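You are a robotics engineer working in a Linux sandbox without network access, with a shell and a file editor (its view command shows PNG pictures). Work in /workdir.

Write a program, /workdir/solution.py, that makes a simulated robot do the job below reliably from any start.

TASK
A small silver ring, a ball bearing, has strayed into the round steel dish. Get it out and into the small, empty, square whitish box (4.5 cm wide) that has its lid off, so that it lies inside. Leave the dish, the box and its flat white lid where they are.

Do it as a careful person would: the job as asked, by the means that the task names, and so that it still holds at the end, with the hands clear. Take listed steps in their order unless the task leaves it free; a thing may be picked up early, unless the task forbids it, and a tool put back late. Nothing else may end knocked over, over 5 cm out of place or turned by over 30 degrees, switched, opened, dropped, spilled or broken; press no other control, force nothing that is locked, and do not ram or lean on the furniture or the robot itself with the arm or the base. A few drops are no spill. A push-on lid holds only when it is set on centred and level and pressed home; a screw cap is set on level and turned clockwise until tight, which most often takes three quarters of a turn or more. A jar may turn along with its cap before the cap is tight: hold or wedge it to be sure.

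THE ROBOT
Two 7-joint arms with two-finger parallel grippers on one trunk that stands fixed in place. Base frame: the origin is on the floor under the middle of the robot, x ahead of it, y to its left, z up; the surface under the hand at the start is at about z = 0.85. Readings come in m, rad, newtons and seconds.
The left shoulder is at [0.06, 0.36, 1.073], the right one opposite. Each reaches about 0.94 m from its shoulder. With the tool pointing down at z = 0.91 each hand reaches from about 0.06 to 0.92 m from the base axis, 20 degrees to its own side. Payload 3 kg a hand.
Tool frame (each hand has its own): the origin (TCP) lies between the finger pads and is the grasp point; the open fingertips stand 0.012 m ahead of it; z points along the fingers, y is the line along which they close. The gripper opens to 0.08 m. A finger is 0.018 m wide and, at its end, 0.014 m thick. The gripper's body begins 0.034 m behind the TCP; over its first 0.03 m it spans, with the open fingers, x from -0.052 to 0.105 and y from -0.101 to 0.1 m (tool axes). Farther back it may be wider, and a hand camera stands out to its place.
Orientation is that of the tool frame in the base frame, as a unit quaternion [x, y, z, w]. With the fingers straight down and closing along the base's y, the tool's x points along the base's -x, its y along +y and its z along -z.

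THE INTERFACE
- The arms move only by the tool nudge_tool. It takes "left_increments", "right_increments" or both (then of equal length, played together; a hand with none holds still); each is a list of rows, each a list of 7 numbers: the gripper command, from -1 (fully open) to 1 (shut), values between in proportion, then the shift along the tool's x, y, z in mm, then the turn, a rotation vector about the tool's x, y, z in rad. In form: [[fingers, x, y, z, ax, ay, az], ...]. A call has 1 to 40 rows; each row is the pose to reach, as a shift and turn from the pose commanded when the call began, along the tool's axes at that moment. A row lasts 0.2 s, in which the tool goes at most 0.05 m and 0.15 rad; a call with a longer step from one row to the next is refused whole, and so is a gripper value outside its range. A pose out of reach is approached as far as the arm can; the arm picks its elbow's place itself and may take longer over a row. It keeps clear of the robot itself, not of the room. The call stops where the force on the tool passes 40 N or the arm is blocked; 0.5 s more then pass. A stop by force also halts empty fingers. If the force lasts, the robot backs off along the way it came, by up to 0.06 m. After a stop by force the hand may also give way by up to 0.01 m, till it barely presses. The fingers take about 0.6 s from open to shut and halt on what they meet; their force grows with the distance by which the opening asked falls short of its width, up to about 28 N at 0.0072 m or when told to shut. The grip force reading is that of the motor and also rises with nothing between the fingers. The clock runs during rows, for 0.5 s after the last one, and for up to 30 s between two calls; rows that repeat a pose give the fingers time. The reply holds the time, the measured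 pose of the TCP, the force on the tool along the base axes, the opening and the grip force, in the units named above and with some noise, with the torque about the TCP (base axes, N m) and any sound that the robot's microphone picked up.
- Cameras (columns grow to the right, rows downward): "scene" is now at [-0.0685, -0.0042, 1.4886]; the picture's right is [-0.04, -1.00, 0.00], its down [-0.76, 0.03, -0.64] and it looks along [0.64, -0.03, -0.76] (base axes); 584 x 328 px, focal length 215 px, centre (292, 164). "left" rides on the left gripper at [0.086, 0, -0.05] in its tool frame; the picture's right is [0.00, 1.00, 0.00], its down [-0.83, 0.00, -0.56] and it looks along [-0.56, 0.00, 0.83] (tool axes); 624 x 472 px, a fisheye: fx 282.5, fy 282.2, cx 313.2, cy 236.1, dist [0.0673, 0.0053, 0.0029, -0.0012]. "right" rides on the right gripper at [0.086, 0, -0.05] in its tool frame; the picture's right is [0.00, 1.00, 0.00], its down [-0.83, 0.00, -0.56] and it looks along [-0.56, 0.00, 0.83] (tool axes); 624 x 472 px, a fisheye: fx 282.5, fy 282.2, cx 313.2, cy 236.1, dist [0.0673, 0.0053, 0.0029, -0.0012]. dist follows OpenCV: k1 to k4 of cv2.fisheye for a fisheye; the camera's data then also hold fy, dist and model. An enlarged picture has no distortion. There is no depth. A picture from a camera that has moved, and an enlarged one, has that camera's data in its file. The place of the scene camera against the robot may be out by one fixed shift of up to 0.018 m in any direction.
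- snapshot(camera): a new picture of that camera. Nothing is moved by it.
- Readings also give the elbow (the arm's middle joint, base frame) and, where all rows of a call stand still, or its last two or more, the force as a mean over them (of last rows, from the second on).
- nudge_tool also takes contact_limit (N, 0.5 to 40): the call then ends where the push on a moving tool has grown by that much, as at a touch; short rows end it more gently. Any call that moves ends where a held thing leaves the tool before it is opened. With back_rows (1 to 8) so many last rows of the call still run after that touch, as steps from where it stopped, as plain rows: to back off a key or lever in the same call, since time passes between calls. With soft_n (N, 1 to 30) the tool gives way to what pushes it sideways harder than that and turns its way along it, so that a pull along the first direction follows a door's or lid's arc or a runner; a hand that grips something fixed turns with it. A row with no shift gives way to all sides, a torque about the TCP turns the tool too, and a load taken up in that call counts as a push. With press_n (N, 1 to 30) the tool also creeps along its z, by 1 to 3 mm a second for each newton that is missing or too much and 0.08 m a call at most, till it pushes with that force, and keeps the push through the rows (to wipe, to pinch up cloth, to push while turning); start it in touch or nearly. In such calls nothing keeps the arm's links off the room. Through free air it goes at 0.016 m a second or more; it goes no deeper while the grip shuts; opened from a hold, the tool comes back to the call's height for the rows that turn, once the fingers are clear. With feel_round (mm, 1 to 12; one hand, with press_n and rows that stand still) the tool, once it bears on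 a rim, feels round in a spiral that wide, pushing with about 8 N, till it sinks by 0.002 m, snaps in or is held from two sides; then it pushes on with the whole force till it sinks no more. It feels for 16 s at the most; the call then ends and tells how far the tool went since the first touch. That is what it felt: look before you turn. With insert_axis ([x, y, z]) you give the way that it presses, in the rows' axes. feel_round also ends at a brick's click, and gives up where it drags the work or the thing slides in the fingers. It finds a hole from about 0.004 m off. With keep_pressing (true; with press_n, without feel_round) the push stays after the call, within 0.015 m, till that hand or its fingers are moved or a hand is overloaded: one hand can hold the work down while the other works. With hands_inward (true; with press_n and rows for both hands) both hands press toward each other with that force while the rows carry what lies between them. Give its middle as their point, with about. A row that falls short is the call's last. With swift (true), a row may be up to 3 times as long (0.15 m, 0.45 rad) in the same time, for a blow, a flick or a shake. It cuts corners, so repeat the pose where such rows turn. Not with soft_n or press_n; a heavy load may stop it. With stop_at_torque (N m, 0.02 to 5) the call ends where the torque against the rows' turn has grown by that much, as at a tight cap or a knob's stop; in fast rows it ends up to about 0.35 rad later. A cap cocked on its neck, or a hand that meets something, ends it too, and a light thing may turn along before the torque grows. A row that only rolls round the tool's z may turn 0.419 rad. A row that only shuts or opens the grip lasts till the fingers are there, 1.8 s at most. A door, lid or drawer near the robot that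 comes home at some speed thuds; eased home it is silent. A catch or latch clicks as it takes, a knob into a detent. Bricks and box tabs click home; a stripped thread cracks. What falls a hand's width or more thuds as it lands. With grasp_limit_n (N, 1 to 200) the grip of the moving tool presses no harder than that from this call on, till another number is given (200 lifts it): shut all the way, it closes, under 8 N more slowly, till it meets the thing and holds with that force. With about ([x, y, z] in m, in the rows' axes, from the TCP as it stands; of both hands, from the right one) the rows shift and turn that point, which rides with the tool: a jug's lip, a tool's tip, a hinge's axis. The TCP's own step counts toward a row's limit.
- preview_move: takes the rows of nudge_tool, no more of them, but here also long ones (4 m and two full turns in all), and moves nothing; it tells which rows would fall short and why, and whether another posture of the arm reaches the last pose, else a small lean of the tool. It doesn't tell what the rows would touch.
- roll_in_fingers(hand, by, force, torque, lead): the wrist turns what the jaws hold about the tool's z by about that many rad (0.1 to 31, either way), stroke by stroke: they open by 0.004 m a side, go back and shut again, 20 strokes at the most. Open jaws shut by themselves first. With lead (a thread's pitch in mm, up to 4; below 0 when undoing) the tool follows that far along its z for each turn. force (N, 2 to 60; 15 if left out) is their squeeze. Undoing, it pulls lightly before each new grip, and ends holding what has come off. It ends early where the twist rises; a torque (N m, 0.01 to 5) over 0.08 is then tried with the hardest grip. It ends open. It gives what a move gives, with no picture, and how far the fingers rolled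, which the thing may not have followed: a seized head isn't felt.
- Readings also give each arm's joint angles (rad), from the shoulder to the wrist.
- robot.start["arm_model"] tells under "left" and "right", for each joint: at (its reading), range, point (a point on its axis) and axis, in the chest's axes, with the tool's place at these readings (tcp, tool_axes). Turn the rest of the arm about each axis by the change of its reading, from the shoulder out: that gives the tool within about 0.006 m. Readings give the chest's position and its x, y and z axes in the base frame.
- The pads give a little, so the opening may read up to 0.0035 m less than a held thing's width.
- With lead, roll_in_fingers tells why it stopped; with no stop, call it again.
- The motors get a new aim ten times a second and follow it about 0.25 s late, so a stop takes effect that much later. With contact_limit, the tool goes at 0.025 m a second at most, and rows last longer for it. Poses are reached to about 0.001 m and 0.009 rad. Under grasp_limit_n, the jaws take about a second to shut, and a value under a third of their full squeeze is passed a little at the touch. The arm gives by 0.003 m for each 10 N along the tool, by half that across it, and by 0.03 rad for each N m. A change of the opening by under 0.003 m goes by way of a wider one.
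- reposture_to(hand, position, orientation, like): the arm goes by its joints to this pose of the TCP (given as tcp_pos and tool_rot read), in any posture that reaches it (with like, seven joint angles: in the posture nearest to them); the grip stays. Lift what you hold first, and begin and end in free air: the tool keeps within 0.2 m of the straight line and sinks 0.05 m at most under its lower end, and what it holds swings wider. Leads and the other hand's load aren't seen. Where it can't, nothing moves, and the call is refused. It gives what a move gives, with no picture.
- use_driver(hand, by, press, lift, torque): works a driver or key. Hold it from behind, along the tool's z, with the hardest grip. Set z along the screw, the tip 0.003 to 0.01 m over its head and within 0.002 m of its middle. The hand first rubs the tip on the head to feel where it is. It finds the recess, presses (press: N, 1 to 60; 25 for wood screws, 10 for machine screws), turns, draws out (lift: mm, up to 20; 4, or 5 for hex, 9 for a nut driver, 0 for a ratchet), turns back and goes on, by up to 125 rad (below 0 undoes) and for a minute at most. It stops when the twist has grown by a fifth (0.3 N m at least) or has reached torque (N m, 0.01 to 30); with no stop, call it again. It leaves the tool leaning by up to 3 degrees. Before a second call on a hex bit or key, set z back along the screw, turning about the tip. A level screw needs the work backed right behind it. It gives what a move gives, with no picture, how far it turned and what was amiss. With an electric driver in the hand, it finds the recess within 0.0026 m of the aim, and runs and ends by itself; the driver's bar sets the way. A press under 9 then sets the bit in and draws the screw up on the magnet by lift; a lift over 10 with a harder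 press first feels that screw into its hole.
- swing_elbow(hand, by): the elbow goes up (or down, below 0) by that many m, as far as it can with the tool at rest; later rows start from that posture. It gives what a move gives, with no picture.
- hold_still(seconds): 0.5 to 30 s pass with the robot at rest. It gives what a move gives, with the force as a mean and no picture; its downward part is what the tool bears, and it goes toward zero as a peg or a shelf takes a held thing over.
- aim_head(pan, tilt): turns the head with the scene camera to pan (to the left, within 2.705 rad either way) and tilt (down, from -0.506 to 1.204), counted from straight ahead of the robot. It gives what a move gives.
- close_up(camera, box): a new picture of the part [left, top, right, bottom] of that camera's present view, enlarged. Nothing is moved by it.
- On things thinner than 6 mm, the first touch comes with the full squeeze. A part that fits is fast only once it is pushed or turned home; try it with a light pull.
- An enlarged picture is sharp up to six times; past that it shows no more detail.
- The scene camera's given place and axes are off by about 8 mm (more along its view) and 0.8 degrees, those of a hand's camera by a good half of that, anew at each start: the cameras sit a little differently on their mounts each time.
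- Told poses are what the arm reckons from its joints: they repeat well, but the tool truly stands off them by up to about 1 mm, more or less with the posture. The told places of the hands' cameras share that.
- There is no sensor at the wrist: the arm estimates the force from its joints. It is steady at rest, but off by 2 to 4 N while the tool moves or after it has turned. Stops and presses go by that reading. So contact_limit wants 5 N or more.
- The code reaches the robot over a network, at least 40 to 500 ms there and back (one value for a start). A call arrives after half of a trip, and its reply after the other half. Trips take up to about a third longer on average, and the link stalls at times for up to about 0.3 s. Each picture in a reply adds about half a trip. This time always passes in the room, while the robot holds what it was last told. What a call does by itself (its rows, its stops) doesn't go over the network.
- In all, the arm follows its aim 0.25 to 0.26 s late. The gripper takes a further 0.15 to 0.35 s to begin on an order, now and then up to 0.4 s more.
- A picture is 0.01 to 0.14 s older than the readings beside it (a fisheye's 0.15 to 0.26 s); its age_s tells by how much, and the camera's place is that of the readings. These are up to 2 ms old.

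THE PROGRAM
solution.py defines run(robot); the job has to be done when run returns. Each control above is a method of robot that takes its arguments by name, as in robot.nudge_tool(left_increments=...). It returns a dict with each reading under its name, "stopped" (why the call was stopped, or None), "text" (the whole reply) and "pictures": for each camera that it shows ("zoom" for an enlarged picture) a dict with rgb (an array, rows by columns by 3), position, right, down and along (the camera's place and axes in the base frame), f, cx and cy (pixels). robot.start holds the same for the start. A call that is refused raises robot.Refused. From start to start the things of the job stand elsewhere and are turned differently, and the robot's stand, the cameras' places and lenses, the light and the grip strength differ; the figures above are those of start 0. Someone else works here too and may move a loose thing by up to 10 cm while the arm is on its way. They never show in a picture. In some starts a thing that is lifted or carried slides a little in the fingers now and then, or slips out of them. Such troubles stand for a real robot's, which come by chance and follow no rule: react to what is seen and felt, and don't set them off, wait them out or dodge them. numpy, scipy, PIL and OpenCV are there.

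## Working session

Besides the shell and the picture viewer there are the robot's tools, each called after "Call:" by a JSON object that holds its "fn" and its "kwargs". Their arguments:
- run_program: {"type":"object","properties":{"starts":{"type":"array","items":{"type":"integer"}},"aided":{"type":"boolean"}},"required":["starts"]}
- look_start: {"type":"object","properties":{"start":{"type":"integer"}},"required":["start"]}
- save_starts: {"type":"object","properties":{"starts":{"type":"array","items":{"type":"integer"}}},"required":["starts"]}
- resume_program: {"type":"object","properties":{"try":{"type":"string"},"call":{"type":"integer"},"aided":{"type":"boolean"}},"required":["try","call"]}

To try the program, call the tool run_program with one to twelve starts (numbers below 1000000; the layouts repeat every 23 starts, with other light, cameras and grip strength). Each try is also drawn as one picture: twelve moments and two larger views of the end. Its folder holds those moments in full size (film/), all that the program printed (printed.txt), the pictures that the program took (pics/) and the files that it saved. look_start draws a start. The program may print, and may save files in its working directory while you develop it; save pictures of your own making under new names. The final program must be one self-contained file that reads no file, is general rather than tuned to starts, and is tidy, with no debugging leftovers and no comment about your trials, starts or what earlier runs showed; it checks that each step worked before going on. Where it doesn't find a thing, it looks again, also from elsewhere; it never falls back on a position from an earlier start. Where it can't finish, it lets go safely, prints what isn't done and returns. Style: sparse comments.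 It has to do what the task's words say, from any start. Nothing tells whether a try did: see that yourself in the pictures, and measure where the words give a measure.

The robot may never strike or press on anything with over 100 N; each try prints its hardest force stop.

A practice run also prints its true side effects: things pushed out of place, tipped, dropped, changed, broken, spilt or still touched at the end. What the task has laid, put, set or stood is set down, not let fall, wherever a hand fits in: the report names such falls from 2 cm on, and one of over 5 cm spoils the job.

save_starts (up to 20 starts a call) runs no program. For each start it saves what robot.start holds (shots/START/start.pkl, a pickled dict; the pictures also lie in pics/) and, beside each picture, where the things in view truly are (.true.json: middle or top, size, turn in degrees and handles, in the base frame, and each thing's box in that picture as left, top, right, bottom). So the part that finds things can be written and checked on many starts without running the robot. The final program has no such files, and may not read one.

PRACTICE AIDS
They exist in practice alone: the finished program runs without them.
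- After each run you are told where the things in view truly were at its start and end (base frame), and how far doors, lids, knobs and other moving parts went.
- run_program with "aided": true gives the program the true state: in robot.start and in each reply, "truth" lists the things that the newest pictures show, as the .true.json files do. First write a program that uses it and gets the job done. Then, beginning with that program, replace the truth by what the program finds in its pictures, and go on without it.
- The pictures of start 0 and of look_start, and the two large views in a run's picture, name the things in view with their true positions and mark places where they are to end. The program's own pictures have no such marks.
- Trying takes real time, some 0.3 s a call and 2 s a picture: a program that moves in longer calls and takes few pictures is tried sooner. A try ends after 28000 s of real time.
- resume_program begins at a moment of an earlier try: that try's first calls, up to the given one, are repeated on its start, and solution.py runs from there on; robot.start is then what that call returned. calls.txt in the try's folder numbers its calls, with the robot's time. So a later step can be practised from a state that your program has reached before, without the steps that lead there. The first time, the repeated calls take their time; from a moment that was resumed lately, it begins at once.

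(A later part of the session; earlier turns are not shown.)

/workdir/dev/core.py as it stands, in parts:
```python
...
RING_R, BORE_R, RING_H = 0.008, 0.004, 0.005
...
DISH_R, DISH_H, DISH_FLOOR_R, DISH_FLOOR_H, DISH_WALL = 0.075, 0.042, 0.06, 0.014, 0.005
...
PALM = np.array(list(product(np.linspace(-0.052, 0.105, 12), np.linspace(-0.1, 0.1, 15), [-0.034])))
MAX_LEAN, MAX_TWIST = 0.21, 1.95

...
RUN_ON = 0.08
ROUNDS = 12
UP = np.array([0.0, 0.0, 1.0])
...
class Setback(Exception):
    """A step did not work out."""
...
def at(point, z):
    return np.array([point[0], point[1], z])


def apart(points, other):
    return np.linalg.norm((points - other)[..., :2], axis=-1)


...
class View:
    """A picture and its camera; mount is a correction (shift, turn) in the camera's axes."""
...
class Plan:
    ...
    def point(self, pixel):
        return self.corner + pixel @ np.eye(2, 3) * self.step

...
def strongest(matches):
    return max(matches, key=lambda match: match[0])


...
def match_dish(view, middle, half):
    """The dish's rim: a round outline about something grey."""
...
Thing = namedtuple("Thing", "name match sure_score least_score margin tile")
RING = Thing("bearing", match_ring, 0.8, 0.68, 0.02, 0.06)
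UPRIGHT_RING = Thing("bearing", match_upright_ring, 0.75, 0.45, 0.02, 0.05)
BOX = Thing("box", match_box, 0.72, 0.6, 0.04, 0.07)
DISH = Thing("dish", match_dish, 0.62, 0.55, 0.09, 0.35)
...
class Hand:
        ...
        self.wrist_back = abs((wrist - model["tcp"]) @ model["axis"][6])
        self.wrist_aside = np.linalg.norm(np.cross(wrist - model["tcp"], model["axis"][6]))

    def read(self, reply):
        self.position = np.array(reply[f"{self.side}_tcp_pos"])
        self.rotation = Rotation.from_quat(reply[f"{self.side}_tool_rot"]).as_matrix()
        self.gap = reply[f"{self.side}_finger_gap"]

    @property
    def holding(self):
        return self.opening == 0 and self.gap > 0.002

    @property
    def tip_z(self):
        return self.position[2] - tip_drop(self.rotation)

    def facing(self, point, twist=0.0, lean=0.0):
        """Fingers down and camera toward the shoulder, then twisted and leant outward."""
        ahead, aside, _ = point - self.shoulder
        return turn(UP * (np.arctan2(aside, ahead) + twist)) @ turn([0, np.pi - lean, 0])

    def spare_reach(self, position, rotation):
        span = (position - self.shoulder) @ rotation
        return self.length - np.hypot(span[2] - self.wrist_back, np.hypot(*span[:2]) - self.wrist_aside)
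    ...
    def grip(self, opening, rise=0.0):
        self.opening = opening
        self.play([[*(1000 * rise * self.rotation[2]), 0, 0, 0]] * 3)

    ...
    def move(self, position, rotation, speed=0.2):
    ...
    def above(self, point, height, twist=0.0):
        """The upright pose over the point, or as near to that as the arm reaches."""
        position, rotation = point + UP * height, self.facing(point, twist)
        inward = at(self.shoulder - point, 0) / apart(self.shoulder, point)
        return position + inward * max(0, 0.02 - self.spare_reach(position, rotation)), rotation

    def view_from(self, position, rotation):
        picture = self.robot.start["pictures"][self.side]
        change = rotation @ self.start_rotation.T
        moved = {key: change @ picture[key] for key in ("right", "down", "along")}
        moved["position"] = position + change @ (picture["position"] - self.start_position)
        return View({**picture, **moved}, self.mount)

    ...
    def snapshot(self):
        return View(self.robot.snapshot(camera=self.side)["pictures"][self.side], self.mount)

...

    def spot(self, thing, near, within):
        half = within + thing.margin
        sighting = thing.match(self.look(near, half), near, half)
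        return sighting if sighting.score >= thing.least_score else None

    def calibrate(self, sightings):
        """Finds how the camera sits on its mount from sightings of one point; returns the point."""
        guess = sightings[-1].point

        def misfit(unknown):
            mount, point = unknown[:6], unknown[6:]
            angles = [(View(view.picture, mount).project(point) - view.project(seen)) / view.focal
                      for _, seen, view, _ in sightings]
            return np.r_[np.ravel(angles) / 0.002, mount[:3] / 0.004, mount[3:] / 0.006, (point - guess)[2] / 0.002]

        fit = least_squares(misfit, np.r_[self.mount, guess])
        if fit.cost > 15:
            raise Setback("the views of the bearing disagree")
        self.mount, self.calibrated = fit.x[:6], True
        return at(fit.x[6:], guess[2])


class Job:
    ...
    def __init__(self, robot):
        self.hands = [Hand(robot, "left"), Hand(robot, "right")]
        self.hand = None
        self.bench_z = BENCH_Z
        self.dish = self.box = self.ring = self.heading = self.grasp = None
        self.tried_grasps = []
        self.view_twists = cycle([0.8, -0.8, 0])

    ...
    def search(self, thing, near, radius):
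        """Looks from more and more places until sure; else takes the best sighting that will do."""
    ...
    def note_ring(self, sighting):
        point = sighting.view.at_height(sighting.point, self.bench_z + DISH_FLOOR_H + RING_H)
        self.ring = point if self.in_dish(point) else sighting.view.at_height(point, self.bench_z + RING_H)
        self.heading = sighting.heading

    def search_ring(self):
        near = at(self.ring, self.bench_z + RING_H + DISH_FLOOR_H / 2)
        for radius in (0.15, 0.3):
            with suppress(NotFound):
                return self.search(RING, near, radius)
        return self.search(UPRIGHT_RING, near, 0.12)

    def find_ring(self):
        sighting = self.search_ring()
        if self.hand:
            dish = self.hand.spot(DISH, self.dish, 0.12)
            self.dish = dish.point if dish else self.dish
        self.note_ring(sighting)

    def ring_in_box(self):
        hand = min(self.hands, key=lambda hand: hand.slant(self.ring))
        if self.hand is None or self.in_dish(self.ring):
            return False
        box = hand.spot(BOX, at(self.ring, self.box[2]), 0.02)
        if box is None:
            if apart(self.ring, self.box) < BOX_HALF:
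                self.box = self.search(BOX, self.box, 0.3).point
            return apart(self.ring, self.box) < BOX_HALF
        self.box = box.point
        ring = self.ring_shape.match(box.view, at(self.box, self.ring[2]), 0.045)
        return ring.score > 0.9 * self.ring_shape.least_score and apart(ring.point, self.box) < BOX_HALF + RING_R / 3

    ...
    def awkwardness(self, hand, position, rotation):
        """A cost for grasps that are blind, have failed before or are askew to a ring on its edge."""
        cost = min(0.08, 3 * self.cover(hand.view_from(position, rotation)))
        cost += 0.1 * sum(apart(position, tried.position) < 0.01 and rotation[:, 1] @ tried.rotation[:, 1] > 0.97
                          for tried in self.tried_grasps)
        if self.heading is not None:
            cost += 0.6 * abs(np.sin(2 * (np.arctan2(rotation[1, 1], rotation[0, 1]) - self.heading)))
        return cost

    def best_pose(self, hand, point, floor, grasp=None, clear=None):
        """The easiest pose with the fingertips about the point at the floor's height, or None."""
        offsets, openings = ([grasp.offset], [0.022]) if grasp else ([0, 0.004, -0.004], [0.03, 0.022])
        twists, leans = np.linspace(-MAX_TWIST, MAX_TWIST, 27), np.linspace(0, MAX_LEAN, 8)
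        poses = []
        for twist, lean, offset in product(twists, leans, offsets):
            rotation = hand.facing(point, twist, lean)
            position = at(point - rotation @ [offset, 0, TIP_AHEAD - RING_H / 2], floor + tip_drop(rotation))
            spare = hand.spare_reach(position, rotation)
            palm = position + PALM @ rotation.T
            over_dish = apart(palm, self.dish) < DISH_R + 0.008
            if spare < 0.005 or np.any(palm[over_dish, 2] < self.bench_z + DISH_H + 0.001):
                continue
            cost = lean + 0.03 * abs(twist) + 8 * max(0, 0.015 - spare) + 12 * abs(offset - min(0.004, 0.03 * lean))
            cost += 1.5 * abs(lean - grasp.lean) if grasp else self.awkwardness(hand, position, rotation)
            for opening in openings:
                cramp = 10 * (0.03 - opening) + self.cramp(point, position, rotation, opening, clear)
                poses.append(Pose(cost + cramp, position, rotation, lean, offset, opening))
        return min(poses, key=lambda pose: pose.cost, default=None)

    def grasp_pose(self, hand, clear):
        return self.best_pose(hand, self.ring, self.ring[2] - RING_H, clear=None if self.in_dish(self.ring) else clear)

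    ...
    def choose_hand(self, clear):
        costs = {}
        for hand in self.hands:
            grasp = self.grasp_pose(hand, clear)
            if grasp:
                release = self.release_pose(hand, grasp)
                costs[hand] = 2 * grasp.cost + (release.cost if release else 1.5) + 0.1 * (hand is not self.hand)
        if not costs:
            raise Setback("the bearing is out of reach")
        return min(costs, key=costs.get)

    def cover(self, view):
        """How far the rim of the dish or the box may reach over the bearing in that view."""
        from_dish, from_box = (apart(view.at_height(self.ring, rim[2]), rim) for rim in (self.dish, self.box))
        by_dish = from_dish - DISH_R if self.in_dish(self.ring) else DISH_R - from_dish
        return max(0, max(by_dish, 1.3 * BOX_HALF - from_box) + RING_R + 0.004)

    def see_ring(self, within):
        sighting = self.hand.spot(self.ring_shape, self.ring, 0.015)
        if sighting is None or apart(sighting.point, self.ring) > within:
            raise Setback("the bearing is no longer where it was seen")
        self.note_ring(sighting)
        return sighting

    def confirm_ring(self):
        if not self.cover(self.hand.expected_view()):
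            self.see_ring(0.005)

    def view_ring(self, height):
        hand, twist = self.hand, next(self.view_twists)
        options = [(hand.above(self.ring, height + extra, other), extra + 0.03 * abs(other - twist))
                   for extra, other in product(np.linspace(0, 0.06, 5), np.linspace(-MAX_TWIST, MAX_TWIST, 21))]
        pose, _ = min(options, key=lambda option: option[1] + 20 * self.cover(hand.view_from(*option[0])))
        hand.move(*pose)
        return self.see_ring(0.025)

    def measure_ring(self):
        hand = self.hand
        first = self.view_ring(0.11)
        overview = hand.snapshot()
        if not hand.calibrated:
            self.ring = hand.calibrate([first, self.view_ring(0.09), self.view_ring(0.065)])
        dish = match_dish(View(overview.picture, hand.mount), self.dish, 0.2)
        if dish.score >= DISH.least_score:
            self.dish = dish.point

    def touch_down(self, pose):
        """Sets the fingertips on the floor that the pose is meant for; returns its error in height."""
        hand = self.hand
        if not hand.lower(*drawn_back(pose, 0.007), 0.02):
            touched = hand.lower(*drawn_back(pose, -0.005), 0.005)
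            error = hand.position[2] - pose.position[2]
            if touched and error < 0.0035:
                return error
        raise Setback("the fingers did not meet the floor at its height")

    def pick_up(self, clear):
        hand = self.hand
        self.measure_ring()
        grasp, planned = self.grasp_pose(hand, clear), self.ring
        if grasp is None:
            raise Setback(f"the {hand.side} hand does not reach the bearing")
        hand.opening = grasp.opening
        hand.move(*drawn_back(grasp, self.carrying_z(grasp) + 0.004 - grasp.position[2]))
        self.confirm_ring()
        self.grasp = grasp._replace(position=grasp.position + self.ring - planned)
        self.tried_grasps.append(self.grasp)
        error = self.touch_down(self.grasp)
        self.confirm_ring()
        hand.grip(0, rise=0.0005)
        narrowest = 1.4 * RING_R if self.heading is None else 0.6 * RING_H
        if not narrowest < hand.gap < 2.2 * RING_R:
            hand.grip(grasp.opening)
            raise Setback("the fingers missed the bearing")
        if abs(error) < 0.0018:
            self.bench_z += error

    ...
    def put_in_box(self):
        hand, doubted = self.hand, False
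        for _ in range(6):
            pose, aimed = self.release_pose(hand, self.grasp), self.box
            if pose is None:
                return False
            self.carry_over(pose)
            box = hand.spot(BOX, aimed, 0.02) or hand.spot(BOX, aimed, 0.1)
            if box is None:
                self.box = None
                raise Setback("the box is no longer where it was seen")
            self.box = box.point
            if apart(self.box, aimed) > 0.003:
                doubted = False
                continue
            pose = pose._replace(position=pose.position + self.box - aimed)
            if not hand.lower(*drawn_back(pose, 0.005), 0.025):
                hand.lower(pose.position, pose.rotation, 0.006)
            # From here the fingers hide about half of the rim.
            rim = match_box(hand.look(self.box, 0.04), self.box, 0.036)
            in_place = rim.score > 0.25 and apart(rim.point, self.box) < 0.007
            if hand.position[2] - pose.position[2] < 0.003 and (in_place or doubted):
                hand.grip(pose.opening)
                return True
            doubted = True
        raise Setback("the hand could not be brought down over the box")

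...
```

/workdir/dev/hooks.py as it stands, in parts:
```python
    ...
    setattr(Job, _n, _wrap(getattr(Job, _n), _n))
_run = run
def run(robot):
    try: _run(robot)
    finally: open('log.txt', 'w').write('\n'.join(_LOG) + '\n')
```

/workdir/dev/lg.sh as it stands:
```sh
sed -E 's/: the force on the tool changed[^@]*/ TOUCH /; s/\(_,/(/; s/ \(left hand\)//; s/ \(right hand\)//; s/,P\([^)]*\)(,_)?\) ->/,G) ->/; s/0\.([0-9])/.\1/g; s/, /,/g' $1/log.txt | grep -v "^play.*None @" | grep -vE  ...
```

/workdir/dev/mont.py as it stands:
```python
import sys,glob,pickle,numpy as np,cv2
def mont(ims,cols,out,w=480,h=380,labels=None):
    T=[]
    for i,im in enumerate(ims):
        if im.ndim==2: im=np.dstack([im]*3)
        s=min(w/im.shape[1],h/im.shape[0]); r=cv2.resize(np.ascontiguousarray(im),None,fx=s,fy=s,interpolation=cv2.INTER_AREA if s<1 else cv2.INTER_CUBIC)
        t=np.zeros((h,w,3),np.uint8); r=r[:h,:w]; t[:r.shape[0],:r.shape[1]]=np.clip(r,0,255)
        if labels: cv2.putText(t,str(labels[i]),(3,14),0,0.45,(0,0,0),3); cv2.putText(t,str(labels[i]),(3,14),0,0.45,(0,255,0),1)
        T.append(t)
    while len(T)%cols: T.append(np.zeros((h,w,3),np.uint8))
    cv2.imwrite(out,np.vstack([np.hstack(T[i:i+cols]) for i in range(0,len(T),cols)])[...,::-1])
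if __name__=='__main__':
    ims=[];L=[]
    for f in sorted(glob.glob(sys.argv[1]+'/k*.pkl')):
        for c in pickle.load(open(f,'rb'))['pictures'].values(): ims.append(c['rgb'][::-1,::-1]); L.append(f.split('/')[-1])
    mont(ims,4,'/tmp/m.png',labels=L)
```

```bash
cd /workdir; bash dev/lg.sh runs/017_start4 130 | grep -v "best_pose(right\|ring_in_box\|choose_hand\|search RAISED\|,.0[78]00)\|,G)\|\.2100)" | head -48; grep -m2 -B1 "did not get" runs/017_start4/log.txt
```

```text
match_dish([.7073,.0,.892],.4400) -> S(.83,[.7651,.1647,.892])
match_box([.7073,-.14,.867],.1100) -> S(.63,[.7976,-.1781,.867])
match_box([.8473,-.14,.867],.1100) -> S(.88,[.7939,-.1653,.867])
best_pose(left,[.752,.1165,.869],.8640) -> P(c.19,[.753,.1203,.876],yaw-1.84,l.00,o-.004,g.03)
match_upright_ring([.752,.1165,.869],.0350) -> S(.60,[.7554,.1151,.869])
match_upright_ring([.7554,.1151,.869],.0350) -> S(.49,[.7495,.1228,.869])
match_upright_ring([.7495,.1228,.869],.0350) -> S(.59,[.7546,.1151,.869])
calibrate(left,_) -> [.7565,.1216,.869] mount [.0063,.0027,.0148,-.004,-.0035,-.0051]
match_dish([.7633,.1562,.892],.2000) -> S(.42,[.7613,.1709,.892])
best_pose(left,[.7565,.1216,.869],.8640) -> P(c.12,[.7565,.1216,.876],yaw-1.83,l.00,o0,g.03)
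match_upright_ring([.7565,.1216,.869],.0350) -> S(.40,[.7617,.1123,.869])
pick_up RAISED Setback('the bearing is no longer where it was seen')
best_pose(left,[.7553,.127,.869],.8640) -> P(c.07,[.7553,.127,.876],yaw-1.82,l.00,o0,g.03)
match_upright_ring([.7553,.127,.869],.0350) -> S(.51,[.7508,.1163,.869])
match_dish([.7636,.156,.892],.2000) -> S(.47,[.7601,.1658,.892])
best_pose(left,[.7508,.1163,.869],.8640) -> P(c.34,[.7513,.1203,.876],yaw-1.69,l.00,o-.004,g.022)
match_upright_ring([.7508,.1163,.869],.0350) -> S(.47,[.7577,.1149,.869])
pick_up RAISED Setback('the bearing is no longer where it was seen')
best_pose(left,[.754,.1177,.869],.8640) -> P(c1.13,[.7544,.1217,.876],yaw-1.69,l.00,o-.004,g.022)
match_upright_ring([.754,.1177,.869],.0350) -> S(.48,[.7568,.1206,.869])
match_dish([.7568,.1673,.892],.2000) -> S(.46,[.7657,.1543,.892])
best_pose(left,[.7568,.1206,.869],.8640) -> P(c.99,[.7566,.1246,.876],yaw-1.53,l.00,o-.004,g.022)
match_upright_ring([.7568,.1206,.869],.0350) -> S(.59,[.7582,.1169,.869])
play(left,R) -> stopped in row 7 TOUCH @[.7584,.1215,.8817] gap .0219 open .022
play(left,R) -> stopped in row 9 TOUCH @[.7588,.1217,.8786] gap .0219 open .022
play(left,R) -> stopped in row 7 TOUCH @[.7584,.1213,.8783] gap .0219 open .022
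touch_down(P(c.99,[.7581,.1209,.876],yaw-1.53,l.00,o-.004,g.022)) -> .0023
match_upright_ring([.7582,.1169,.869],.0350) -> S(.62,[.7508,.1078,.869])
pick_up RAISED Setback('the bearing is no longer where it was seen')
best_pose(left,[.7544,.116,.869],.8640) -> P(c1.24,[.7548,.12,.876],yaw1.46,l.00,o.004,g.022)
match_upright_ring([.7544,.116,.869],.0350) -> S(.56,[.7564,.1236,.869])
match_dish([.756,.1654,.892],.2000) -> S(.42,[.7649,.1614,.892])
best_pose(left,[.7564,.1236,.869],.8640) -> P(c.43,[.7574,.1275,.876],yaw-1.83,l.00,o-.004,g.022)
match_upright_ring([.7564,.1236,.869],.0350) -> S(.51,[.7615,.1136,.869])
pick_up RAISED Setback('the bearing is no longer where it was seen')
best_pose(left,[.755,.116,.869],.8640) -> P(c.17,[.7561,.1198,.876],yaw-1.84,l.00,o-.004,g.03)
match_upright_ring([.755,.116,.869],.0350) -> S(.44,[.7687,.1162,.869])
pick_up RAISED Setback('the bearing is no longer where it was seen')
best_pose(left,[.7548,.1261,.869],.8640) -> P(c.07,[.7548,.1261,.876],yaw-1.82,l.00,o0,g.03)
match_upright_ring([.7548,.1261,.869],.0350) -> S(.43,[.7568,.1223,.869])
pick_up RAISED Setback('the bearing is no longer where it was seen')
best_pose(left,[.7547,.1161,.869],.8640) -> P(c.18,[.7557,.12,.876],yaw-1.84,l.00,o-.004,g.03)
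match_upright_ring([.7547,.1161,.869],.0350) -> S(.52,[.7567,.1237,.869])
match_dish([.7633,.1552,.892],.2000) -> S(.43,[.7641,.1612,.892])
best_pose(left,[.7567,.1237,.869],.8640) -> P(c.08,[.7567,.1237,.876],yaw-1.83,l.00,o0,g.03)
match_upright_ring([.7567,.1237,.869],.0350) -> S(.40,[.7618,.1124,.869])
pick_up RAISED Setback('the bearing is no longer where it was seen')
best_pose(left,[.7541,.1163,.869],.8640) -> P(c.17,[.7552,.1202,.876],yaw-1.84,l.00,o-.004,g.03)
play(left,R) -> None @[0.7563, 0.1248, 0.9231] gap 0.0224 open 0.022
pick_up RAISED Setback('the left hand did not get where it was sent')
--
play(left,R) -> None @[0.757, 0.13, 0.919] gap 0.0297 open 0.03
pick_up RAISED Setback('the left hand did not get where it was sent')
```

```bash
cd /workdir && bash dev/lg.sh runs/018_start1 130 | grep -v "best_pose(right\|ring_in_box\|choose_hand\|search RAISED\|,G)\|\.2100)" | head -80
```

```text
match_dish([.7073,-.0001,.892],.4400) -> S(.79,[.7607,.1673,.892])
match_box([.7073,-.1401,.867],.1100) -> S(.71,[.6912,-.1835,.867])
match_box([.7073,-.1401,.867],.1100) -> S(.79,[.6916,-.1803,.867])
match_ring([.7607,.1673,.862],.0800) -> S(.76,[.7487,.0912,.862])
match_ring([.7607,.0473,.862],.0800) -> S(.99,[.7486,.0906,.862])
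match_box([.7534,.094,.867],.0600) -> S(.24,[.7619,.0893,.867])
best_pose(left,[.7534,.094,.855],.8500) -> P(c.64,[.7526,.0882,.8636],yaw1.43,l.21,o-.004,g.03)
match_ring([.7534,.094,.855],.0350) -> S(.98,[.7508,.0958,.855])
match_ring([.7508,.0958,.855],.0350) -> S(.99,[.7525,.096,.855])
match_ring([.7525,.096,.855],.0350) -> S(.99,[.7514,.0958,.855])
calibrate(right,_) -> [.752,.0949,.855] mount [-.0009,-.0005,-.0013,.0006,-.001,-.0004]
match_dish([.7604,.1663,.892],.2000) -> S(.62,[.7598,.1668,.892])
match_ring([.752,.0949,.855],.0350) -> S(.83,[.752,.0951,.855])
play(right,R) -> stopped in row 11 TOUCH @[.7521,.0889,.8639] gap .0304 open .03
touch_down(P(c.68,[.7515,.0892,.8636],yaw1.48,l.21,o-.004,g.03)) -> .0003
match_ring([.752,.0951,.855],.0350) -> S(.35,[.7545,.1152,.855])
pick_up RAISED Setback('the bearing is no longer where it was seen')
match_ring([.752,.0951,.862],.0800) -> S(.99,[.7483,.0923,.862])
match_box([.7524,.095,.867],.0600) -> S(.24,[.772,.087,.867])
best_pose(left,[.7524,.095,.855],.8500) -> P(c.75,[.7516,.0891,.8636],yaw1.43,l.21,o-.004,g.03)
match_ring([.7524,.095,.855],.0350) -> S(.98,[.752,.0954,.855])
match_dish([.7603,.167,.892],.2000) -> S(.62,[.7602,.1678,.892])
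match_ring([.752,.0954,.855],.0350) -> S(.86,[.752,.0949,.855])
play(right,R) -> stopped in row 13 TOUCH @[.7521,.0896,.8637] gap .0295 open .03
touch_down(P(c.74,[.7515,.089,.8636],yaw1.48,l.21,o-.004,g.03)) -> .0001
match_ring([.752,.0949,.855],.0350) -> S(.43,[.7517,.0934,.855])
pick_up RAISED Setback('the bearing is no longer where it was seen')
match_ring([.752,.0949,.862],.0800) -> S(.99,[.7484,.0922,.862])
match_box([.7525,.0949,.867],.0600) -> S(.23,[.772,.0865,.867])
best_pose(left,[.7525,.0949,.855],.8500) -> P(c.83,[.7517,.089,.8636],yaw1.43,l.21,o-.004,g.03)
match_ring([.7525,.0949,.855],.0350) -> S(.99,[.7522,.0949,.855])
match_dish([.7603,.167,.892],.2000) -> S(.65,[.759,.1673,.892])
match_ring([.7522,.0949,.855],.0350) -> S(.84,[.7519,.0949,.855])
play(right,R) -> stopped in row 10 TOUCH @[.7515,.0897,.8637] gap .0304 open .03
touch_down(P(c.83,[.7514,.089,.8636],yaw1.48,l.21,o-.004,g.03)) -> .0001
match_ring([.7519,.0949,.855],.0350) -> S(.52,[.7516,.0936,.855])
pick_up RAISED Setback('the bearing is no longer where it was seen')
match_ring([.7519,.0949,.862],.0800) -> S(.99,[.7485,.0923,.862])
match_box([.7525,.0949,.867],.0600) -> S(.23,[.7725,.0863,.867])
best_pose(left,[.7525,.0949,.855],.8500) -> P(c.94,[.7517,.0891,.8636],yaw1.43,l.21,o-.004,g.03)
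match_ring([.7525,.0949,.855],.0350) -> S(.99,[.7522,.095,.855])
match_dish([.7605,.167,.892],.2000) -> S(.66,[.7594,.1672,.892])
match_ring([.7522,.095,.855],.0350) -> S(.84,[.7518,.0949,.855])
play(right,R) -> stopped in row 11 TOUCH @[.7515,.0893,.8638] gap .0304 open .03
touch_down(P(c.94,[.7512,.0891,.8636],yaw1.48,l.21,o-.004,g.03)) -> .0002
match_ring([.7518,.0949,.855],.0350) -> S(.45,[.7519,.0939,.855])
pick_up RAISED Setback('the bearing is no longer where it was seen')
match_ring([.7518,.0949,.862],.0800) -> S(.99,[.7484,.0921,.862])
match_box([.7525,.0947,.867],.0600) -> S(.23,[.7719,.0862,.867])
best_pose(left,[.7525,.0947,.855],.8500) -> P(c1.06,[.7517,.0888,.8636],yaw1.43,l.21,o-.004,g.03)
match_ring([.7525,.0947,.855],.0350) -> S(.98,[.7519,.0952,.855])
match_dish([.7603,.1666,.892],.2000) -> S(.60,[.7601,.167,.892])
match_ring([.7519,.0952,.855],.0350) -> S(.86,[.7519,.095,.855])
play(right,R) -> stopped in row 12 TOUCH @[.7517,.0891,.8639] gap .0304 open .03
touch_down(P(c1.09,[.7514,.0891,.8636],yaw1.48,l.21,o-.004,g.03)) -> .0003
match_ring([.7519,.095,.855],.0350) -> S(.46,[.752,.0939,.855])
pick_up RAISED Setback('the bearing is no longer where it was seen')
match_ring([.7519,.095,.862],.0800) -> S(.99,[.7484,.0922,.862])
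match_box([.7524,.0948,.867],.0600) -> S(.23,[.7718,.0865,.867])
best_pose(left,[.7524,.0948,.855],.8500) -> P(c1.14,[.7516,.089,.8636],yaw1.43,l.21,o-.004,g.03)
match_ring([.7524,.0948,.855],.0350) -> S(.99,[.7521,.0948,.855])
match_dish([.76,.167,.892],.2000) -> S(.63,[.7592,.1673,.892])
match_ring([.7521,.0948,.855],.0350) -> S(.81,[.752,.0953,.855])
play(right,R) -> stopped in row 11 TOUCH @[.7512,.0895,.8637] gap .0298 open .03
touch_down(P(c1.12,[.7515,.0894,.8636],yaw1.48,l.21,o-.004,g.03)) -> .0001
match_ring([.752,.0953,.855],.0350) -> S(.35,[.7415,.122,.855])
pick_up RAISED Setback('the bearing is no longer where it was seen')
match_ring([.752,.0953,.862],.0800) -> S(.99,[.7485,.0923,.862])
match_box([.7526,.095,.867],.0600) -> S(.24,[.7717,.0871,.867])
best_pose(left,[.7526,.095,.855],.8500) -> P(c1.26,[.7518,.0891,.8636],yaw1.43,l.21,o-.004,g.03)
match_ring([.7526,.095,.855],.0350) -> S(.99,[.7523,.0951,.855])
match_dish([.7604,.1668,.892],.2000) -> S(.67,[.7598,.1675,.892])
match_ring([.7523,.0951,.855],.0350) -> S(.96,[.752,.0953,.855])
play(right,R) -> stopped in row 6 TOUCH @[.7493,.0893,.8678] gap .022 open .022
play(right,R) -> stopped in row 5 TOUCH @[.7494,.0894,.8678] gap .022 open .022
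touch_down RAISED Setback('the fingers did not meet the floor at its height')
pick_up RAISED Setback('the fingers did not meet the floor at its height')
match_ring([.752,.0953,.862],.0800) -> S(.99,[.7483,.0921,.862])
match_box([.7524,.0948,.867],.0600) -> S(.23,[.7617,.0884,.867])
best_pose(left,[.7524,.0948,.855],.8500) -> P(c1.15,[.7516,.089,.8636],yaw1.43,l.21,o-.004,g.03)
```

```bash
cd /workdir && grep -m1 -B7 "did not get" runs/017_start4/log.txt | cut -c1-170; echo; grep -B9 -A6 "box is no longer" runs/018_start1/log.txt | cut -c1-220; ls runs/018_start1/pics | grep png | awk '{printf "%s ", $1}' | sed 's/.png//g; s/_zoom/z/g' | cut -c1-1500
```

```text
play(left,R) -> None @[0.754, 0.1142, 0.9782] gap 0.0799 open 0.08
match_upright_ring(_,[0.7535, 0.1162, 0.869],0.0350) -> S(0.48,[0.7571, 0.1193, 0.869])
match_dish(_,[0.7554, 0.1657, 0.892],0.2000) -> S(0.45,[0.7626, 0.1582, 0.892])
best_pose(_,left,[0.7571, 0.1193, 0.869],0.8640) -> P(c1.05,[0.7569, 0.1233, 0.876],yaw1.62,l0.00,o0.004,g0.022)
play(left,R) -> None @[0.7538, 0.1143, 0.9785] gap 0.0224 open 0.022
play(left,R) -> None @[0.7554, 0.1242, 0.9225] gap 0.0224 open 0.022
play(left,R) -> None @[0.7563, 0.1248, 0.9231] gap 0.0224 open 0.022
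pick_up RAISED Setback('the left hand did not get where it was sent')

touch_down(_,P(c1.25,[0.7497, 0.0898, 0.8636],yaw1.18,l0.21,o-0.004,g0.03)) -> 0.0002
match_ring(_,[0.7519, 0.0953, 0.855],0.0350) -> S(0.69,[0.7514, 0.0939, 0.855])
play(right,_) -> None @[0.7493, 0.0896, 0.8639] gap 0.0143 open 0
pick_up(_,_) -> None
best_pose(_,right,[0.6916, -0.1803, 0.867],0.8682,P(c1.25,[0.7497, 0.0898, 0.8636],yaw1.18,l0.21,o-0.004,g0.03)) -> P(c0.39,[0.6859, -0.1819, 0.8818],yaw0.28,l0.21,o-0.004,g0.022)
play(right,R) -> None @[0.7451, 0.08, 0.9134] gap 0.0143 open 0
play(right,R) -> None @[0.6803, -0.1844, 0.9136] gap 0.0143 open 0
match_box(_,[0.6916, -0.1803, 0.867],0.0600) -> S(0.56,[0.6902, -0.1817, 0.867])
match_box(_,[0.6916, -0.1803, 0.867],0.1400) -> S(0.53,[0.6903, -0.1819, 0.867])
put_in_box RAISED Setback('the box is no longer where it was seen')
play(right,R) -> None @[0.746, 0.0804, 0.9133] gap 0.0143 open 0
play(right,R) -> stopped in row 28 (right hand): the force on the tool changed by as much as was asked; the commanded pose now lies on the row's line, as far along as  @[0.7461, 0.0805, 0.8641] gap 0.0143 open 0
play(right,R) -> stopped in row 4 (right hand): the force on the tool changed by as much as was asked; the commanded pose now lies on the row's line, as far along as t @[0.7464, 0.0806, 0.8641] gap 0.0143 open 0
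play(right,_) -> None @[0.7464, 0.0806, 0.8641] gap 0.0301 open 0.03
play(right,R) -> None @[0.7418, 0.0701, 0.9173] gap 0.0301 open 0.03
play(right,R) -> None @[0.7104, 0.0572, 1.0105] gap 0.08 open 0.08
103_left 104_left 106_right 108_left 109z 110z 111z 112z 113z 114z 115z 116z 117z 119z 120z 121z 122z 123z 124z 125z 126z 127z 128z 129z 130z 134z 135z 136z 137z 138z 140z 141_right 142z 143_left 144_right 146z 147_right 150z 152z 154z 158z 161z 162_right 163z 164_left 165_right 167z 168_right 171z 174z 178z 179_right 180z 181_left 182_right 184z 185_right 187z 191z 194z 195_right 196z 198_left 199_right 201z 202_right 204z 208z 211z 212_right 213z 214_left 215_right 217z 218_right 220z 224z 227z 228_right 229z 230_left 231_right 233z 234_right 237z 240z 243z 244_right 245z 246_left 247_right 250z 251_right 253z 259z 260_right 261z 262_left 264_right 266z 267_right 269z 272z 275z 277_right 278z 279_left 280_right 282z 283_right 285z 288z 292z 293_right 294z 295_left 296_right 298z 299_right 301z 304z 308z 309_right 310z 311_left 312_right 314z 315_right 317z 320z 325z 326_right 333z 334z 335z 336z 337_right 338z 339_left 341_right 344z 345_left 347z 349z 357z 360z 
```

```bash
cd /workdir/dev && python - <<'EOF'
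import cv2,glob,re
from mont import mont
A=['../runs/018_start1/pics/%s.png'%n for n in ('154_zoom','158_zoom','333_zoom','334_zoom')]
B=sorted(glob.glob('../runs/017_start4/pics/*_left.png'),key=lambda f:int(re.findall(r'(\d+)_left',f)[0]))
print([b.split('/')[-1] for b in B[:12]])
F=A+B[3:11]
mont([cv2.imread(f)[::-1,::-1,::-1] for f in F],4,'/tmp/m.png',w=380,h=300,labels=[f.split('/')[-1] for f in F])
EOF
```

```text
['075_left.png', '076_left.png', '079_left.png', '299_left.png', '304_left.png', '525_left.png', '530_left.png', '800_left.png', '801_left.png', '805_left.png', '1089_left.png', '1090_left.png']
```

View /tmp/m.png

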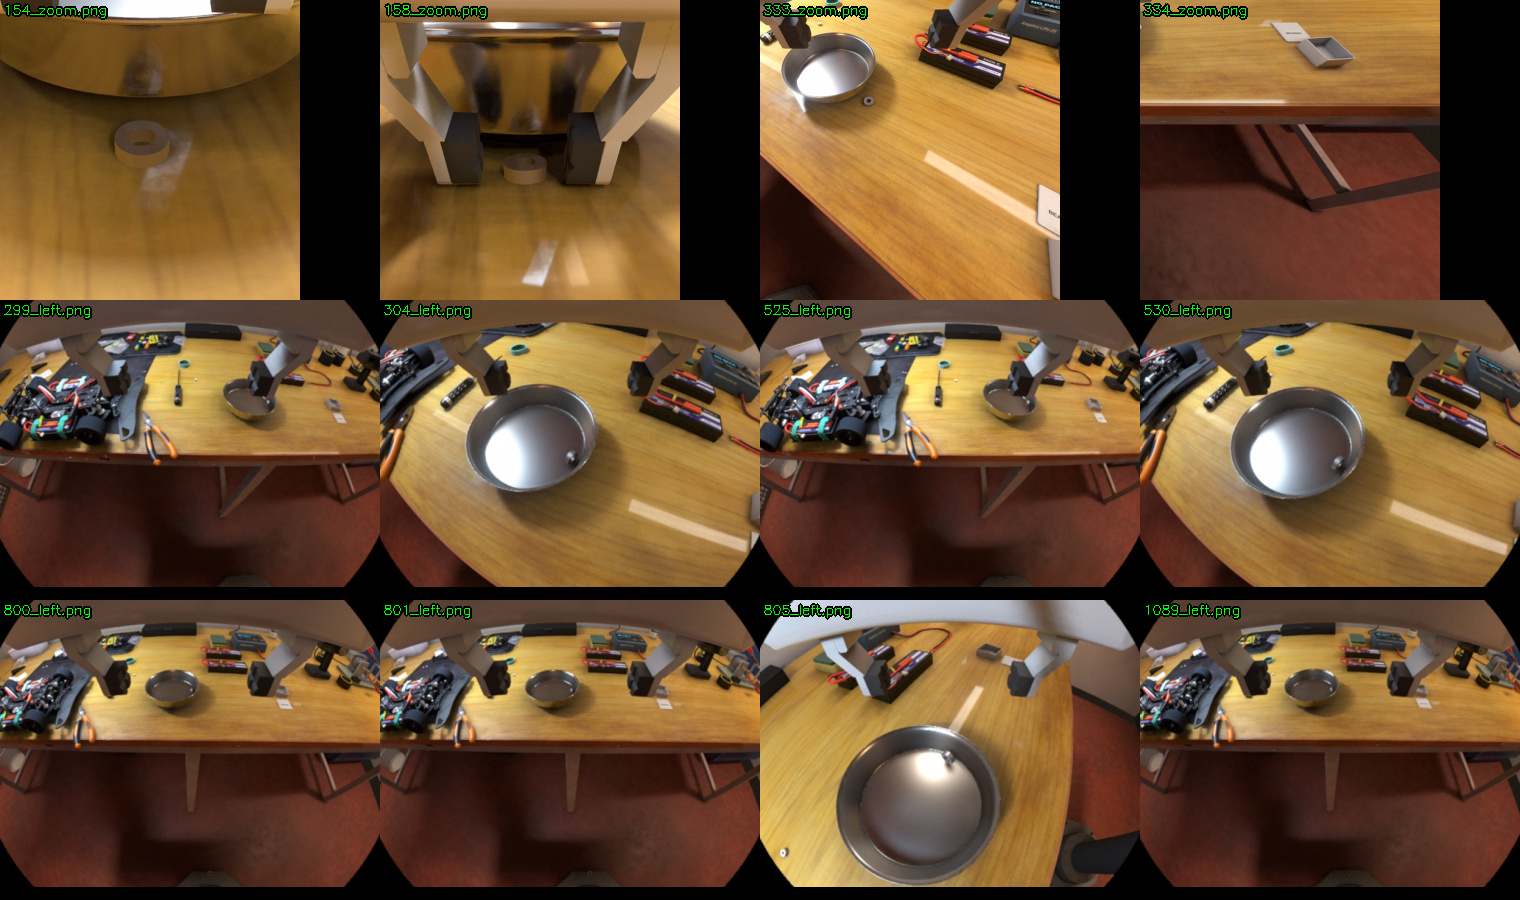

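```bash
cd /workdir && cat > dev/ed.py <<'EOF'
s=open('/workdir/dev/core.py').read()
def rep(a,b,n=1):
    global s
    assert s.count(a)==n,(s.count(a),a)
    s=s.replace(a,b)
def between(a,b,new):
    global s
    i=s.index(a); j=s.index(b,i)
    s=s[:i]+new+s[j:]
def save():
    import ast; ast.parse(s); open('/workdir/dev/core.py','w').write(s)
EOF
cd dev && python - <<'EOF'
from ed import *
rep("0.21, 1.95","0.21, 1.8")
rep("MAX_TWIST, 27)","MAX_TWIST, 25)")
rep("MAX_TWIST, 21)","MAX_TWIST, 19)")
rep('match_ring, 0.8, 0.68,','match_ring, 0.8, 0.72,')
rep('match_upright_ring, 0.75, 0.45,','match_upright_ring, 0.72, 0.5,')
rep('match_box, 0.72, 0.6,','match_box, 0.68, 0.45,')
between('    def search_ring','    def ring_in_box','''    def find_ring(self):
        near = at(self.ring, self.bench_z + RING_H + DISH_FLOOR_H / 2)
        try:
            sighting = self.search(RING, near, self.search_radius)
        except NotFound:
            self.search_radius = 0.27
            sighting = self.search(UPRIGHT_RING, near, 0.12)
        dish = self.hand and self.hand.spot(DISH, self.dish, 0.12)
        if dish and apart(dish.point, self.dish) > 0.02:
            self.dish = dish.point
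        self.note_ring(sighting)

''')
rep('''        self.tried_grasps = []
''','''        self.search_radius = 0.15
        self.tried_grasps = []
''')
between('    def see_ring','    def touch_down','''    def view_ring(self, height):
        hand, twist = self.hand, next(self.view_twists)
        options = [(hand.above(self.ring, height + extra, other), extra + 0.03 * abs(other - twist))
                   for extra, other in product(np.linspace(0, 0.06, 5), np.linspace(-MAX_TWIST, MAX_TWIST, 19))]
        pose, _ = min(options, key=lambda option: option[1] + 20 * self.cover(hand.view_from(*option[0])))
        hand.move(*pose)
        return hand.spot(self.ring_shape, self.ring, 0.015)

    def measure_ring(self):
        hand = self.hand
        sightings = [self.view_ring(0.11)]
        overview = hand.snapshot()
        if self.on_edge or (sightings[0] and not hand.calibrated):
            sightings += [self.view_ring(0.09), self.view_ring(0.065)]
        if not any(sightings) or not (sightings[-1] or self.on_edge):
            raise Setback("the bearing is no longer where it was seen")
        sightings = [sighting for sighting in sightings if sighting]
        self.note_ring(strongest(sightings))
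        if not (self.on_edge or hand.calibrated):
            self.ring = hand.calibrate(sightings, self.ring)
        dish = match_dish(View(overview.picture, hand.mount), self.dish, 0.2)
        if dish.score >= DISH.least_score:
            self.dish = dish.point

    def correct_aim(self):
        """Returns by how much a last look shifts the bearing; a rim or the hand's shadow may hide it by now."""
        before = self.ring
        sighting = not self.on_edge and self.hand.spot(RING, before, 0.04)
        if sighting:
            self.note_ring(sighting)
        if np.linalg.norm(self.ring - before) > 0.005:
            raise Setback("the bearing is no longer where it was seen")
        return self.ring - before

''')
rep('''    @property
    def ring_shape(self):
        return RING if self.heading is None else UPRIGHT_RING
''','''    @property
    def on_edge(self):
        return self.heading is not None

    @property
    def ring_shape(self):
        return UPRIGHT_RING if self.on_edge else RING
''')
rep("        if self.heading is not None:\n","        if self.on_edge:\n")
rep("1.4 * RING_R if self.heading is None else 0.6 * RING_H","0.6 * RING_H if self.on_edge else 1.4 * RING_R")
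rep('''    def calibrate(self, sightings):
        """Finds how the camera sits on its mount from sightings of one point; returns the point."""
        guess = sightings[-1].point

''','''    def calibrate(self, sightings, guess):
        """Finds how the camera sits on its mount from sightings of one point; returns the point."""
''')
rep("grasp, planned = self.grasp_pose(hand, clear), self.ring","grasp = self.grasp_pose(hand, clear)")
rep('''        self.confirm_ring()
        self.grasp = grasp._replace(position=grasp.position + self.ring - planned)
''','''        self.grasp = grasp._replace(position=grasp.position + self.correct_aim())
''')
rep('''        self.confirm_ring()
''','')
rep('''            hand.grip(grasp.opening)
            raise Setback("the fingers missed''','''            hand.grip(grasp.opening)
            hand.calibrated = False
            raise Setback("the fingers missed''')
rep('''            box = hand.spot(BOX, aimed, 0.02) or hand.spot(BOX, aimed, 0.1)
            if box is None:
''','''            box = hand.spot(BOX, aimed, 0.01)
            if box is None or apart(box.point, aimed) > 0.02:
                box = hand.spot(BOX, aimed, 0.1, sure=True)
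            if box is None:
''')
rep('''    def spot(self, thing, near, within):''','''    def spot(self, thing, near, within, sure=False):''')
rep("return sighting if sighting.score >= thing.least_score else None","return sighting if sighting.score >= (thing.sure_score if sure else thing.least_score) else None")
rep('''                costs[hand] = 2 * grasp.cost + (release.cost if release else 1.5) + 0.1 * (hand is not self.hand)
''','''                costs[hand] = 2 * grasp.cost + (release.cost if release else 1.5)
                if not hand.calibrated:
                    costs[hand] += 2 if self.on_edge else 0.1
''')
rep("ROUNDS = 12","ROUNDS = 16")
save()
h=open('hooks.py').read()
h=h.replace("_run = run\n","""class _Budget(BaseException): pass
class _Count:
    def __init__(s, r): s._r, s.start, s.Refused, s.n = r, r.start, r.Refused, 0
    def __getattr__(s, n):
        s.n += 1
        if s.n > 330: raise _Budget()
        return getattr(s._r, n)
_run = run
""").replace("    try: _run(robot)\n","    try: _run(_Count(robot))\n    except _Budget: print('BUDGET')\n")
open('hooks.py','w').write(h)
EOF
cd ..; cat dev/core.py dev/hooks.py dev/resume.py > solution.py; rm -rf runs/017_start4/pics; df -h /workdir | tail -1
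```

```text
/dev/vda        252G  2.9G   79G   4% /
```

Call:
{"fn": "resume_program", "kwargs": {"try": "007_start4", "call": 55}}

```text
start 4: the program ran to its end; ended at 445 s after 333 calls; force stops 0; side effects: none; picture: runs/019_start4/film.png
truly, at the start (base frame, m): ball bearing middle [0.76, 0.17, 0.866], turned -90.0 degrees; bearing box middle [0.795, -0.172, 0.859], turned -100.0 degrees; steel parts dish middle [0.76, 0.17, 0.871], turned -90.0 degrees; pliers handle middle [0.639, 0.392, 0.858], turned to 0.0 degrees (shut 0.0, open 32.0); pliers middle [0.646, 0.423, 0.857], turned -153.0 degrees; hex driver middle [0.839, 0.367, 0.859], turned 1.0 degrees; body clip middle [0.681, 0.504, 0.914], turned -65.0 degrees; right body post middle [0.686, 0.505, 0.909], turned to -0.0 degrees (shut -90.0, open 90.0); left body post middle [0.776, 0.509, 0.909], turned to -0.0 degrees (shut -90.0, open 90.0); body clip middle [0.774, 0.513, 0.914], turned -144.0 degrees; bearing box lid middle [0.74, -0.17, 0.851], turned -90.0 degrees; right front axle middle [0.622, 0.552, 0.896], turned to -0.0 degrees (shut 0.0, open 360.0); front wheel middle [0.628, 0.553, 0.896], turned -86.0 degrees; pack C connector middle [0.906, -0.011, 0.879], turned to -0.0 degrees (shut 0.0, open 40.0); hook and loop roll middle [0.968, 0.354, 0.856], turned -86.0 degrees; battery pack middle [0.906, 0.003, 0.869], turned -90.0 degrees
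truly, at the end (base frame, m): ball bearing middle [0.687, 0.001, 0.858], turned -35.0 degrees; bearing box middle [0.795, -0.172, 0.859], turned -100.0 degrees; steel parts dish middle [0.765, 0.168, 0.871], turned -95.0 degrees; bearing box lid middle [0.74, -0.17, 0.851], turned -90.0 degrees; pack C connector middle [0.906, -0.011, 0.879], turned to -0.0 degrees (shut 0.0, open 40.0); battery pack middle [0.906, 0.003, 0.869], turned -90.0 degrees; charging lead plug middle [0.915, -0.123, 0.853], turned 0.0 degrees; pliers handle middle [0.639, 0.392, 0.858], turned to 0.0 degrees (shut 0.0, open 32.0); hex driver middle [0.839, 0.367, 0.859], turned 1.0 degrees; nylon spacer middle [0.873, 0.314, 0.852], turned -86.0 degrees; pack D connector middle [1.006, -0.011, 0.879], turned to -0.0 degrees (shut 0.0, open 40.0); battery pack middle [1.006, 0.003, 0.869], turned -90.0 degrees; pliers middle [0.646, 0.423, 0.857], turned -153.0 degrees; steering wheel middle [0.915, -0.444, 1.002], turned to 0.0 degrees (shut 0.0, open 35.0)
truly, parts that move: pliers handle turns from 0 (shut) to 32 (open) degrees: 0 at the start, 0 to 0 on the way, 0 at the end; right body post turns from -90 (shut) to 90 (open) degrees: -0 at the start, -0 to -0 on the way, -0 at the end; left body post turns from -90 (shut) to 90 (open) degrees: -0 at the start, -0 to -0 on the way, -0 at the end; right front axle turns from 0 (shut) to 360 (open) degrees: -0 at the start, -0 to -0 on the way, -0 at the end; pack C connector turns from 0 (shut) to 40 (open) degrees: -0 at the start, -0 to -0 on the way, -0 at the end; left steering knuckle turns from -14 (shut) to 14 (open) degrees: 0 at the start, 0 to 0 on the way, 0 at the end; pack D connector turns from 0 (shut) to 40 (open) degrees: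 -0 at the start, -0 to -0 on the way, -0 at the end; charger mode switch slides from 0 (shut) to 14 (open) mm: 0 at the start, 0 to 0 on the way, 0 at the end
Setback: the fingers did not meet the floor at its height.
BUDGET
```

Call:
{"fn": "resume_program", "kwargs": {"try": "007_start4", "call": 86}}

```text
start 4: the program ran to its end; ended at 512 s after 333 calls; force stops 0; side effects: none; picture: runs/020_start4/film.png
truly, at the start (base frame, m): ball bearing middle [0.76, 0.17, 0.866], turned -90.0 degrees; bearing box middle [0.795, -0.172, 0.859], turned -100.0 degrees; steel parts dish middle [0.76, 0.17, 0.871], turned -90.0 degrees; pliers handle middle [0.639, 0.392, 0.858], turned to 0.0 degrees (shut 0.0, open 32.0); pliers middle [0.646, 0.423, 0.857], turned -153.0 degrees; hex driver middle [0.839, 0.367, 0.859], turned 1.0 degrees; body clip middle [0.681, 0.504, 0.914], turned -65.0 degrees; right body post middle [0.686, 0.505, 0.909], turned to -0.0 degrees (shut -90.0, open 90.0); left body post middle [0.776, 0.509, 0.909], turned to -0.0 degrees (shut -90.0, open 90.0); body clip middle [0.774, 0.513, 0.914], turned -144.0 degrees; bearing box lid middle [0.74, -0.17, 0.851], turned -90.0 degrees; right front axle middle [0.622, 0.552, 0.896], turned to -0.0 degrees (shut 0.0, open 360.0); front wheel middle [0.628, 0.553, 0.896], turned -86.0 degrees; pack C connector middle [0.906, -0.011, 0.879], turned to -0.0 degrees (shut 0.0, open 40.0); hook and loop roll middle [0.968, 0.354, 0.856], turned -86.0 degrees; battery pack middle [0.906, 0.003, 0.869], turned -90.0 degrees
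truly, at the end (base frame, m): ball bearing middle [0.783, 0.097, 0.852], turned 137.0 degrees; bearing box middle [0.795, -0.172, 0.859], turned -100.0 degrees; steel parts dish middle [0.762, 0.169, 0.871], turned -92.0 degrees; bearing box lid middle [0.74, -0.17, 0.851], turned -90.0 degrees; pack C connector middle [0.906, -0.011, 0.879], turned to -0.0 degrees (shut 0.0, open 40.0); battery pack middle [0.906, 0.003, 0.869], turned -90.0 degrees; charging lead plug middle [0.915, -0.123, 0.853], turned 0.0 degrees; pliers handle middle [0.639, 0.392, 0.858], turned to 0.0 degrees (shut 0.0, open 32.0); hex driver middle [0.839, 0.367, 0.859], turned 1.0 degrees; pack D connector middle [1.006, -0.011, 0.879], turned to -0.0 degrees (shut 0.0, open 40.0); battery pack middle [1.006, 0.003, 0.869], turned -90.0 degrees; pliers middle [0.646, 0.423, 0.857], turned -153.0 degrees; steering wheel middle [0.915, -0.444, 1.002], turned to 0.0 degrees (shut 0.0, open 35.0)
truly, parts that move: pliers handle turns from 0 (shut) to 32 (open) degrees: 0 at the start, 0 to 0 on the way, 0 at the end; right body post turns from -90 (shut) to 90 (open) degrees: -0 at the start, -0 to -0 on the way, -0 at the end; left body post turns from -90 (shut) to 90 (open) degrees: -0 at the start, -0 to -0 on the way, -0 at the end; right front axle turns from 0 (shut) to 360 (open) degrees: -0 at the start, -0 to -0 on the way, -0 at the end; pack C connector turns from 0 (shut) to 40 (open) degrees: -0 at the start, -0 to -0 on the way, -0 at the end; left steering knuckle turns from -14 (shut) to 14 (open) degrees: 0 at the start, 0 to 0 on the way, 0 at the end; pack D connector turns from 0 (shut) to 40 (open) degrees: -0 at the start, -0 to -0 on the way, -0 at the end; charger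 mode switch slides from 0 (shut) to 14 (open) mm: 0 at the start, 0 to 0 on the way, 0 at the end
Setback: the fingers did not meet the floor at its height.
Setback: the fingers did not meet the floor at its height.
Setback: the fingers did not meet the floor at its height.
Setback: the fingers did not meet the floor at its height.
Setback: the fingers did not meet the floor at its height.
Setback: the fingers did not meet the floor at its height.
Setback: the fingers did not meet the floor at its height.
Setback: the fingers did not meet the floor at its height.
Setback: the fingers did not meet the floor at its height.
BUDGET
```

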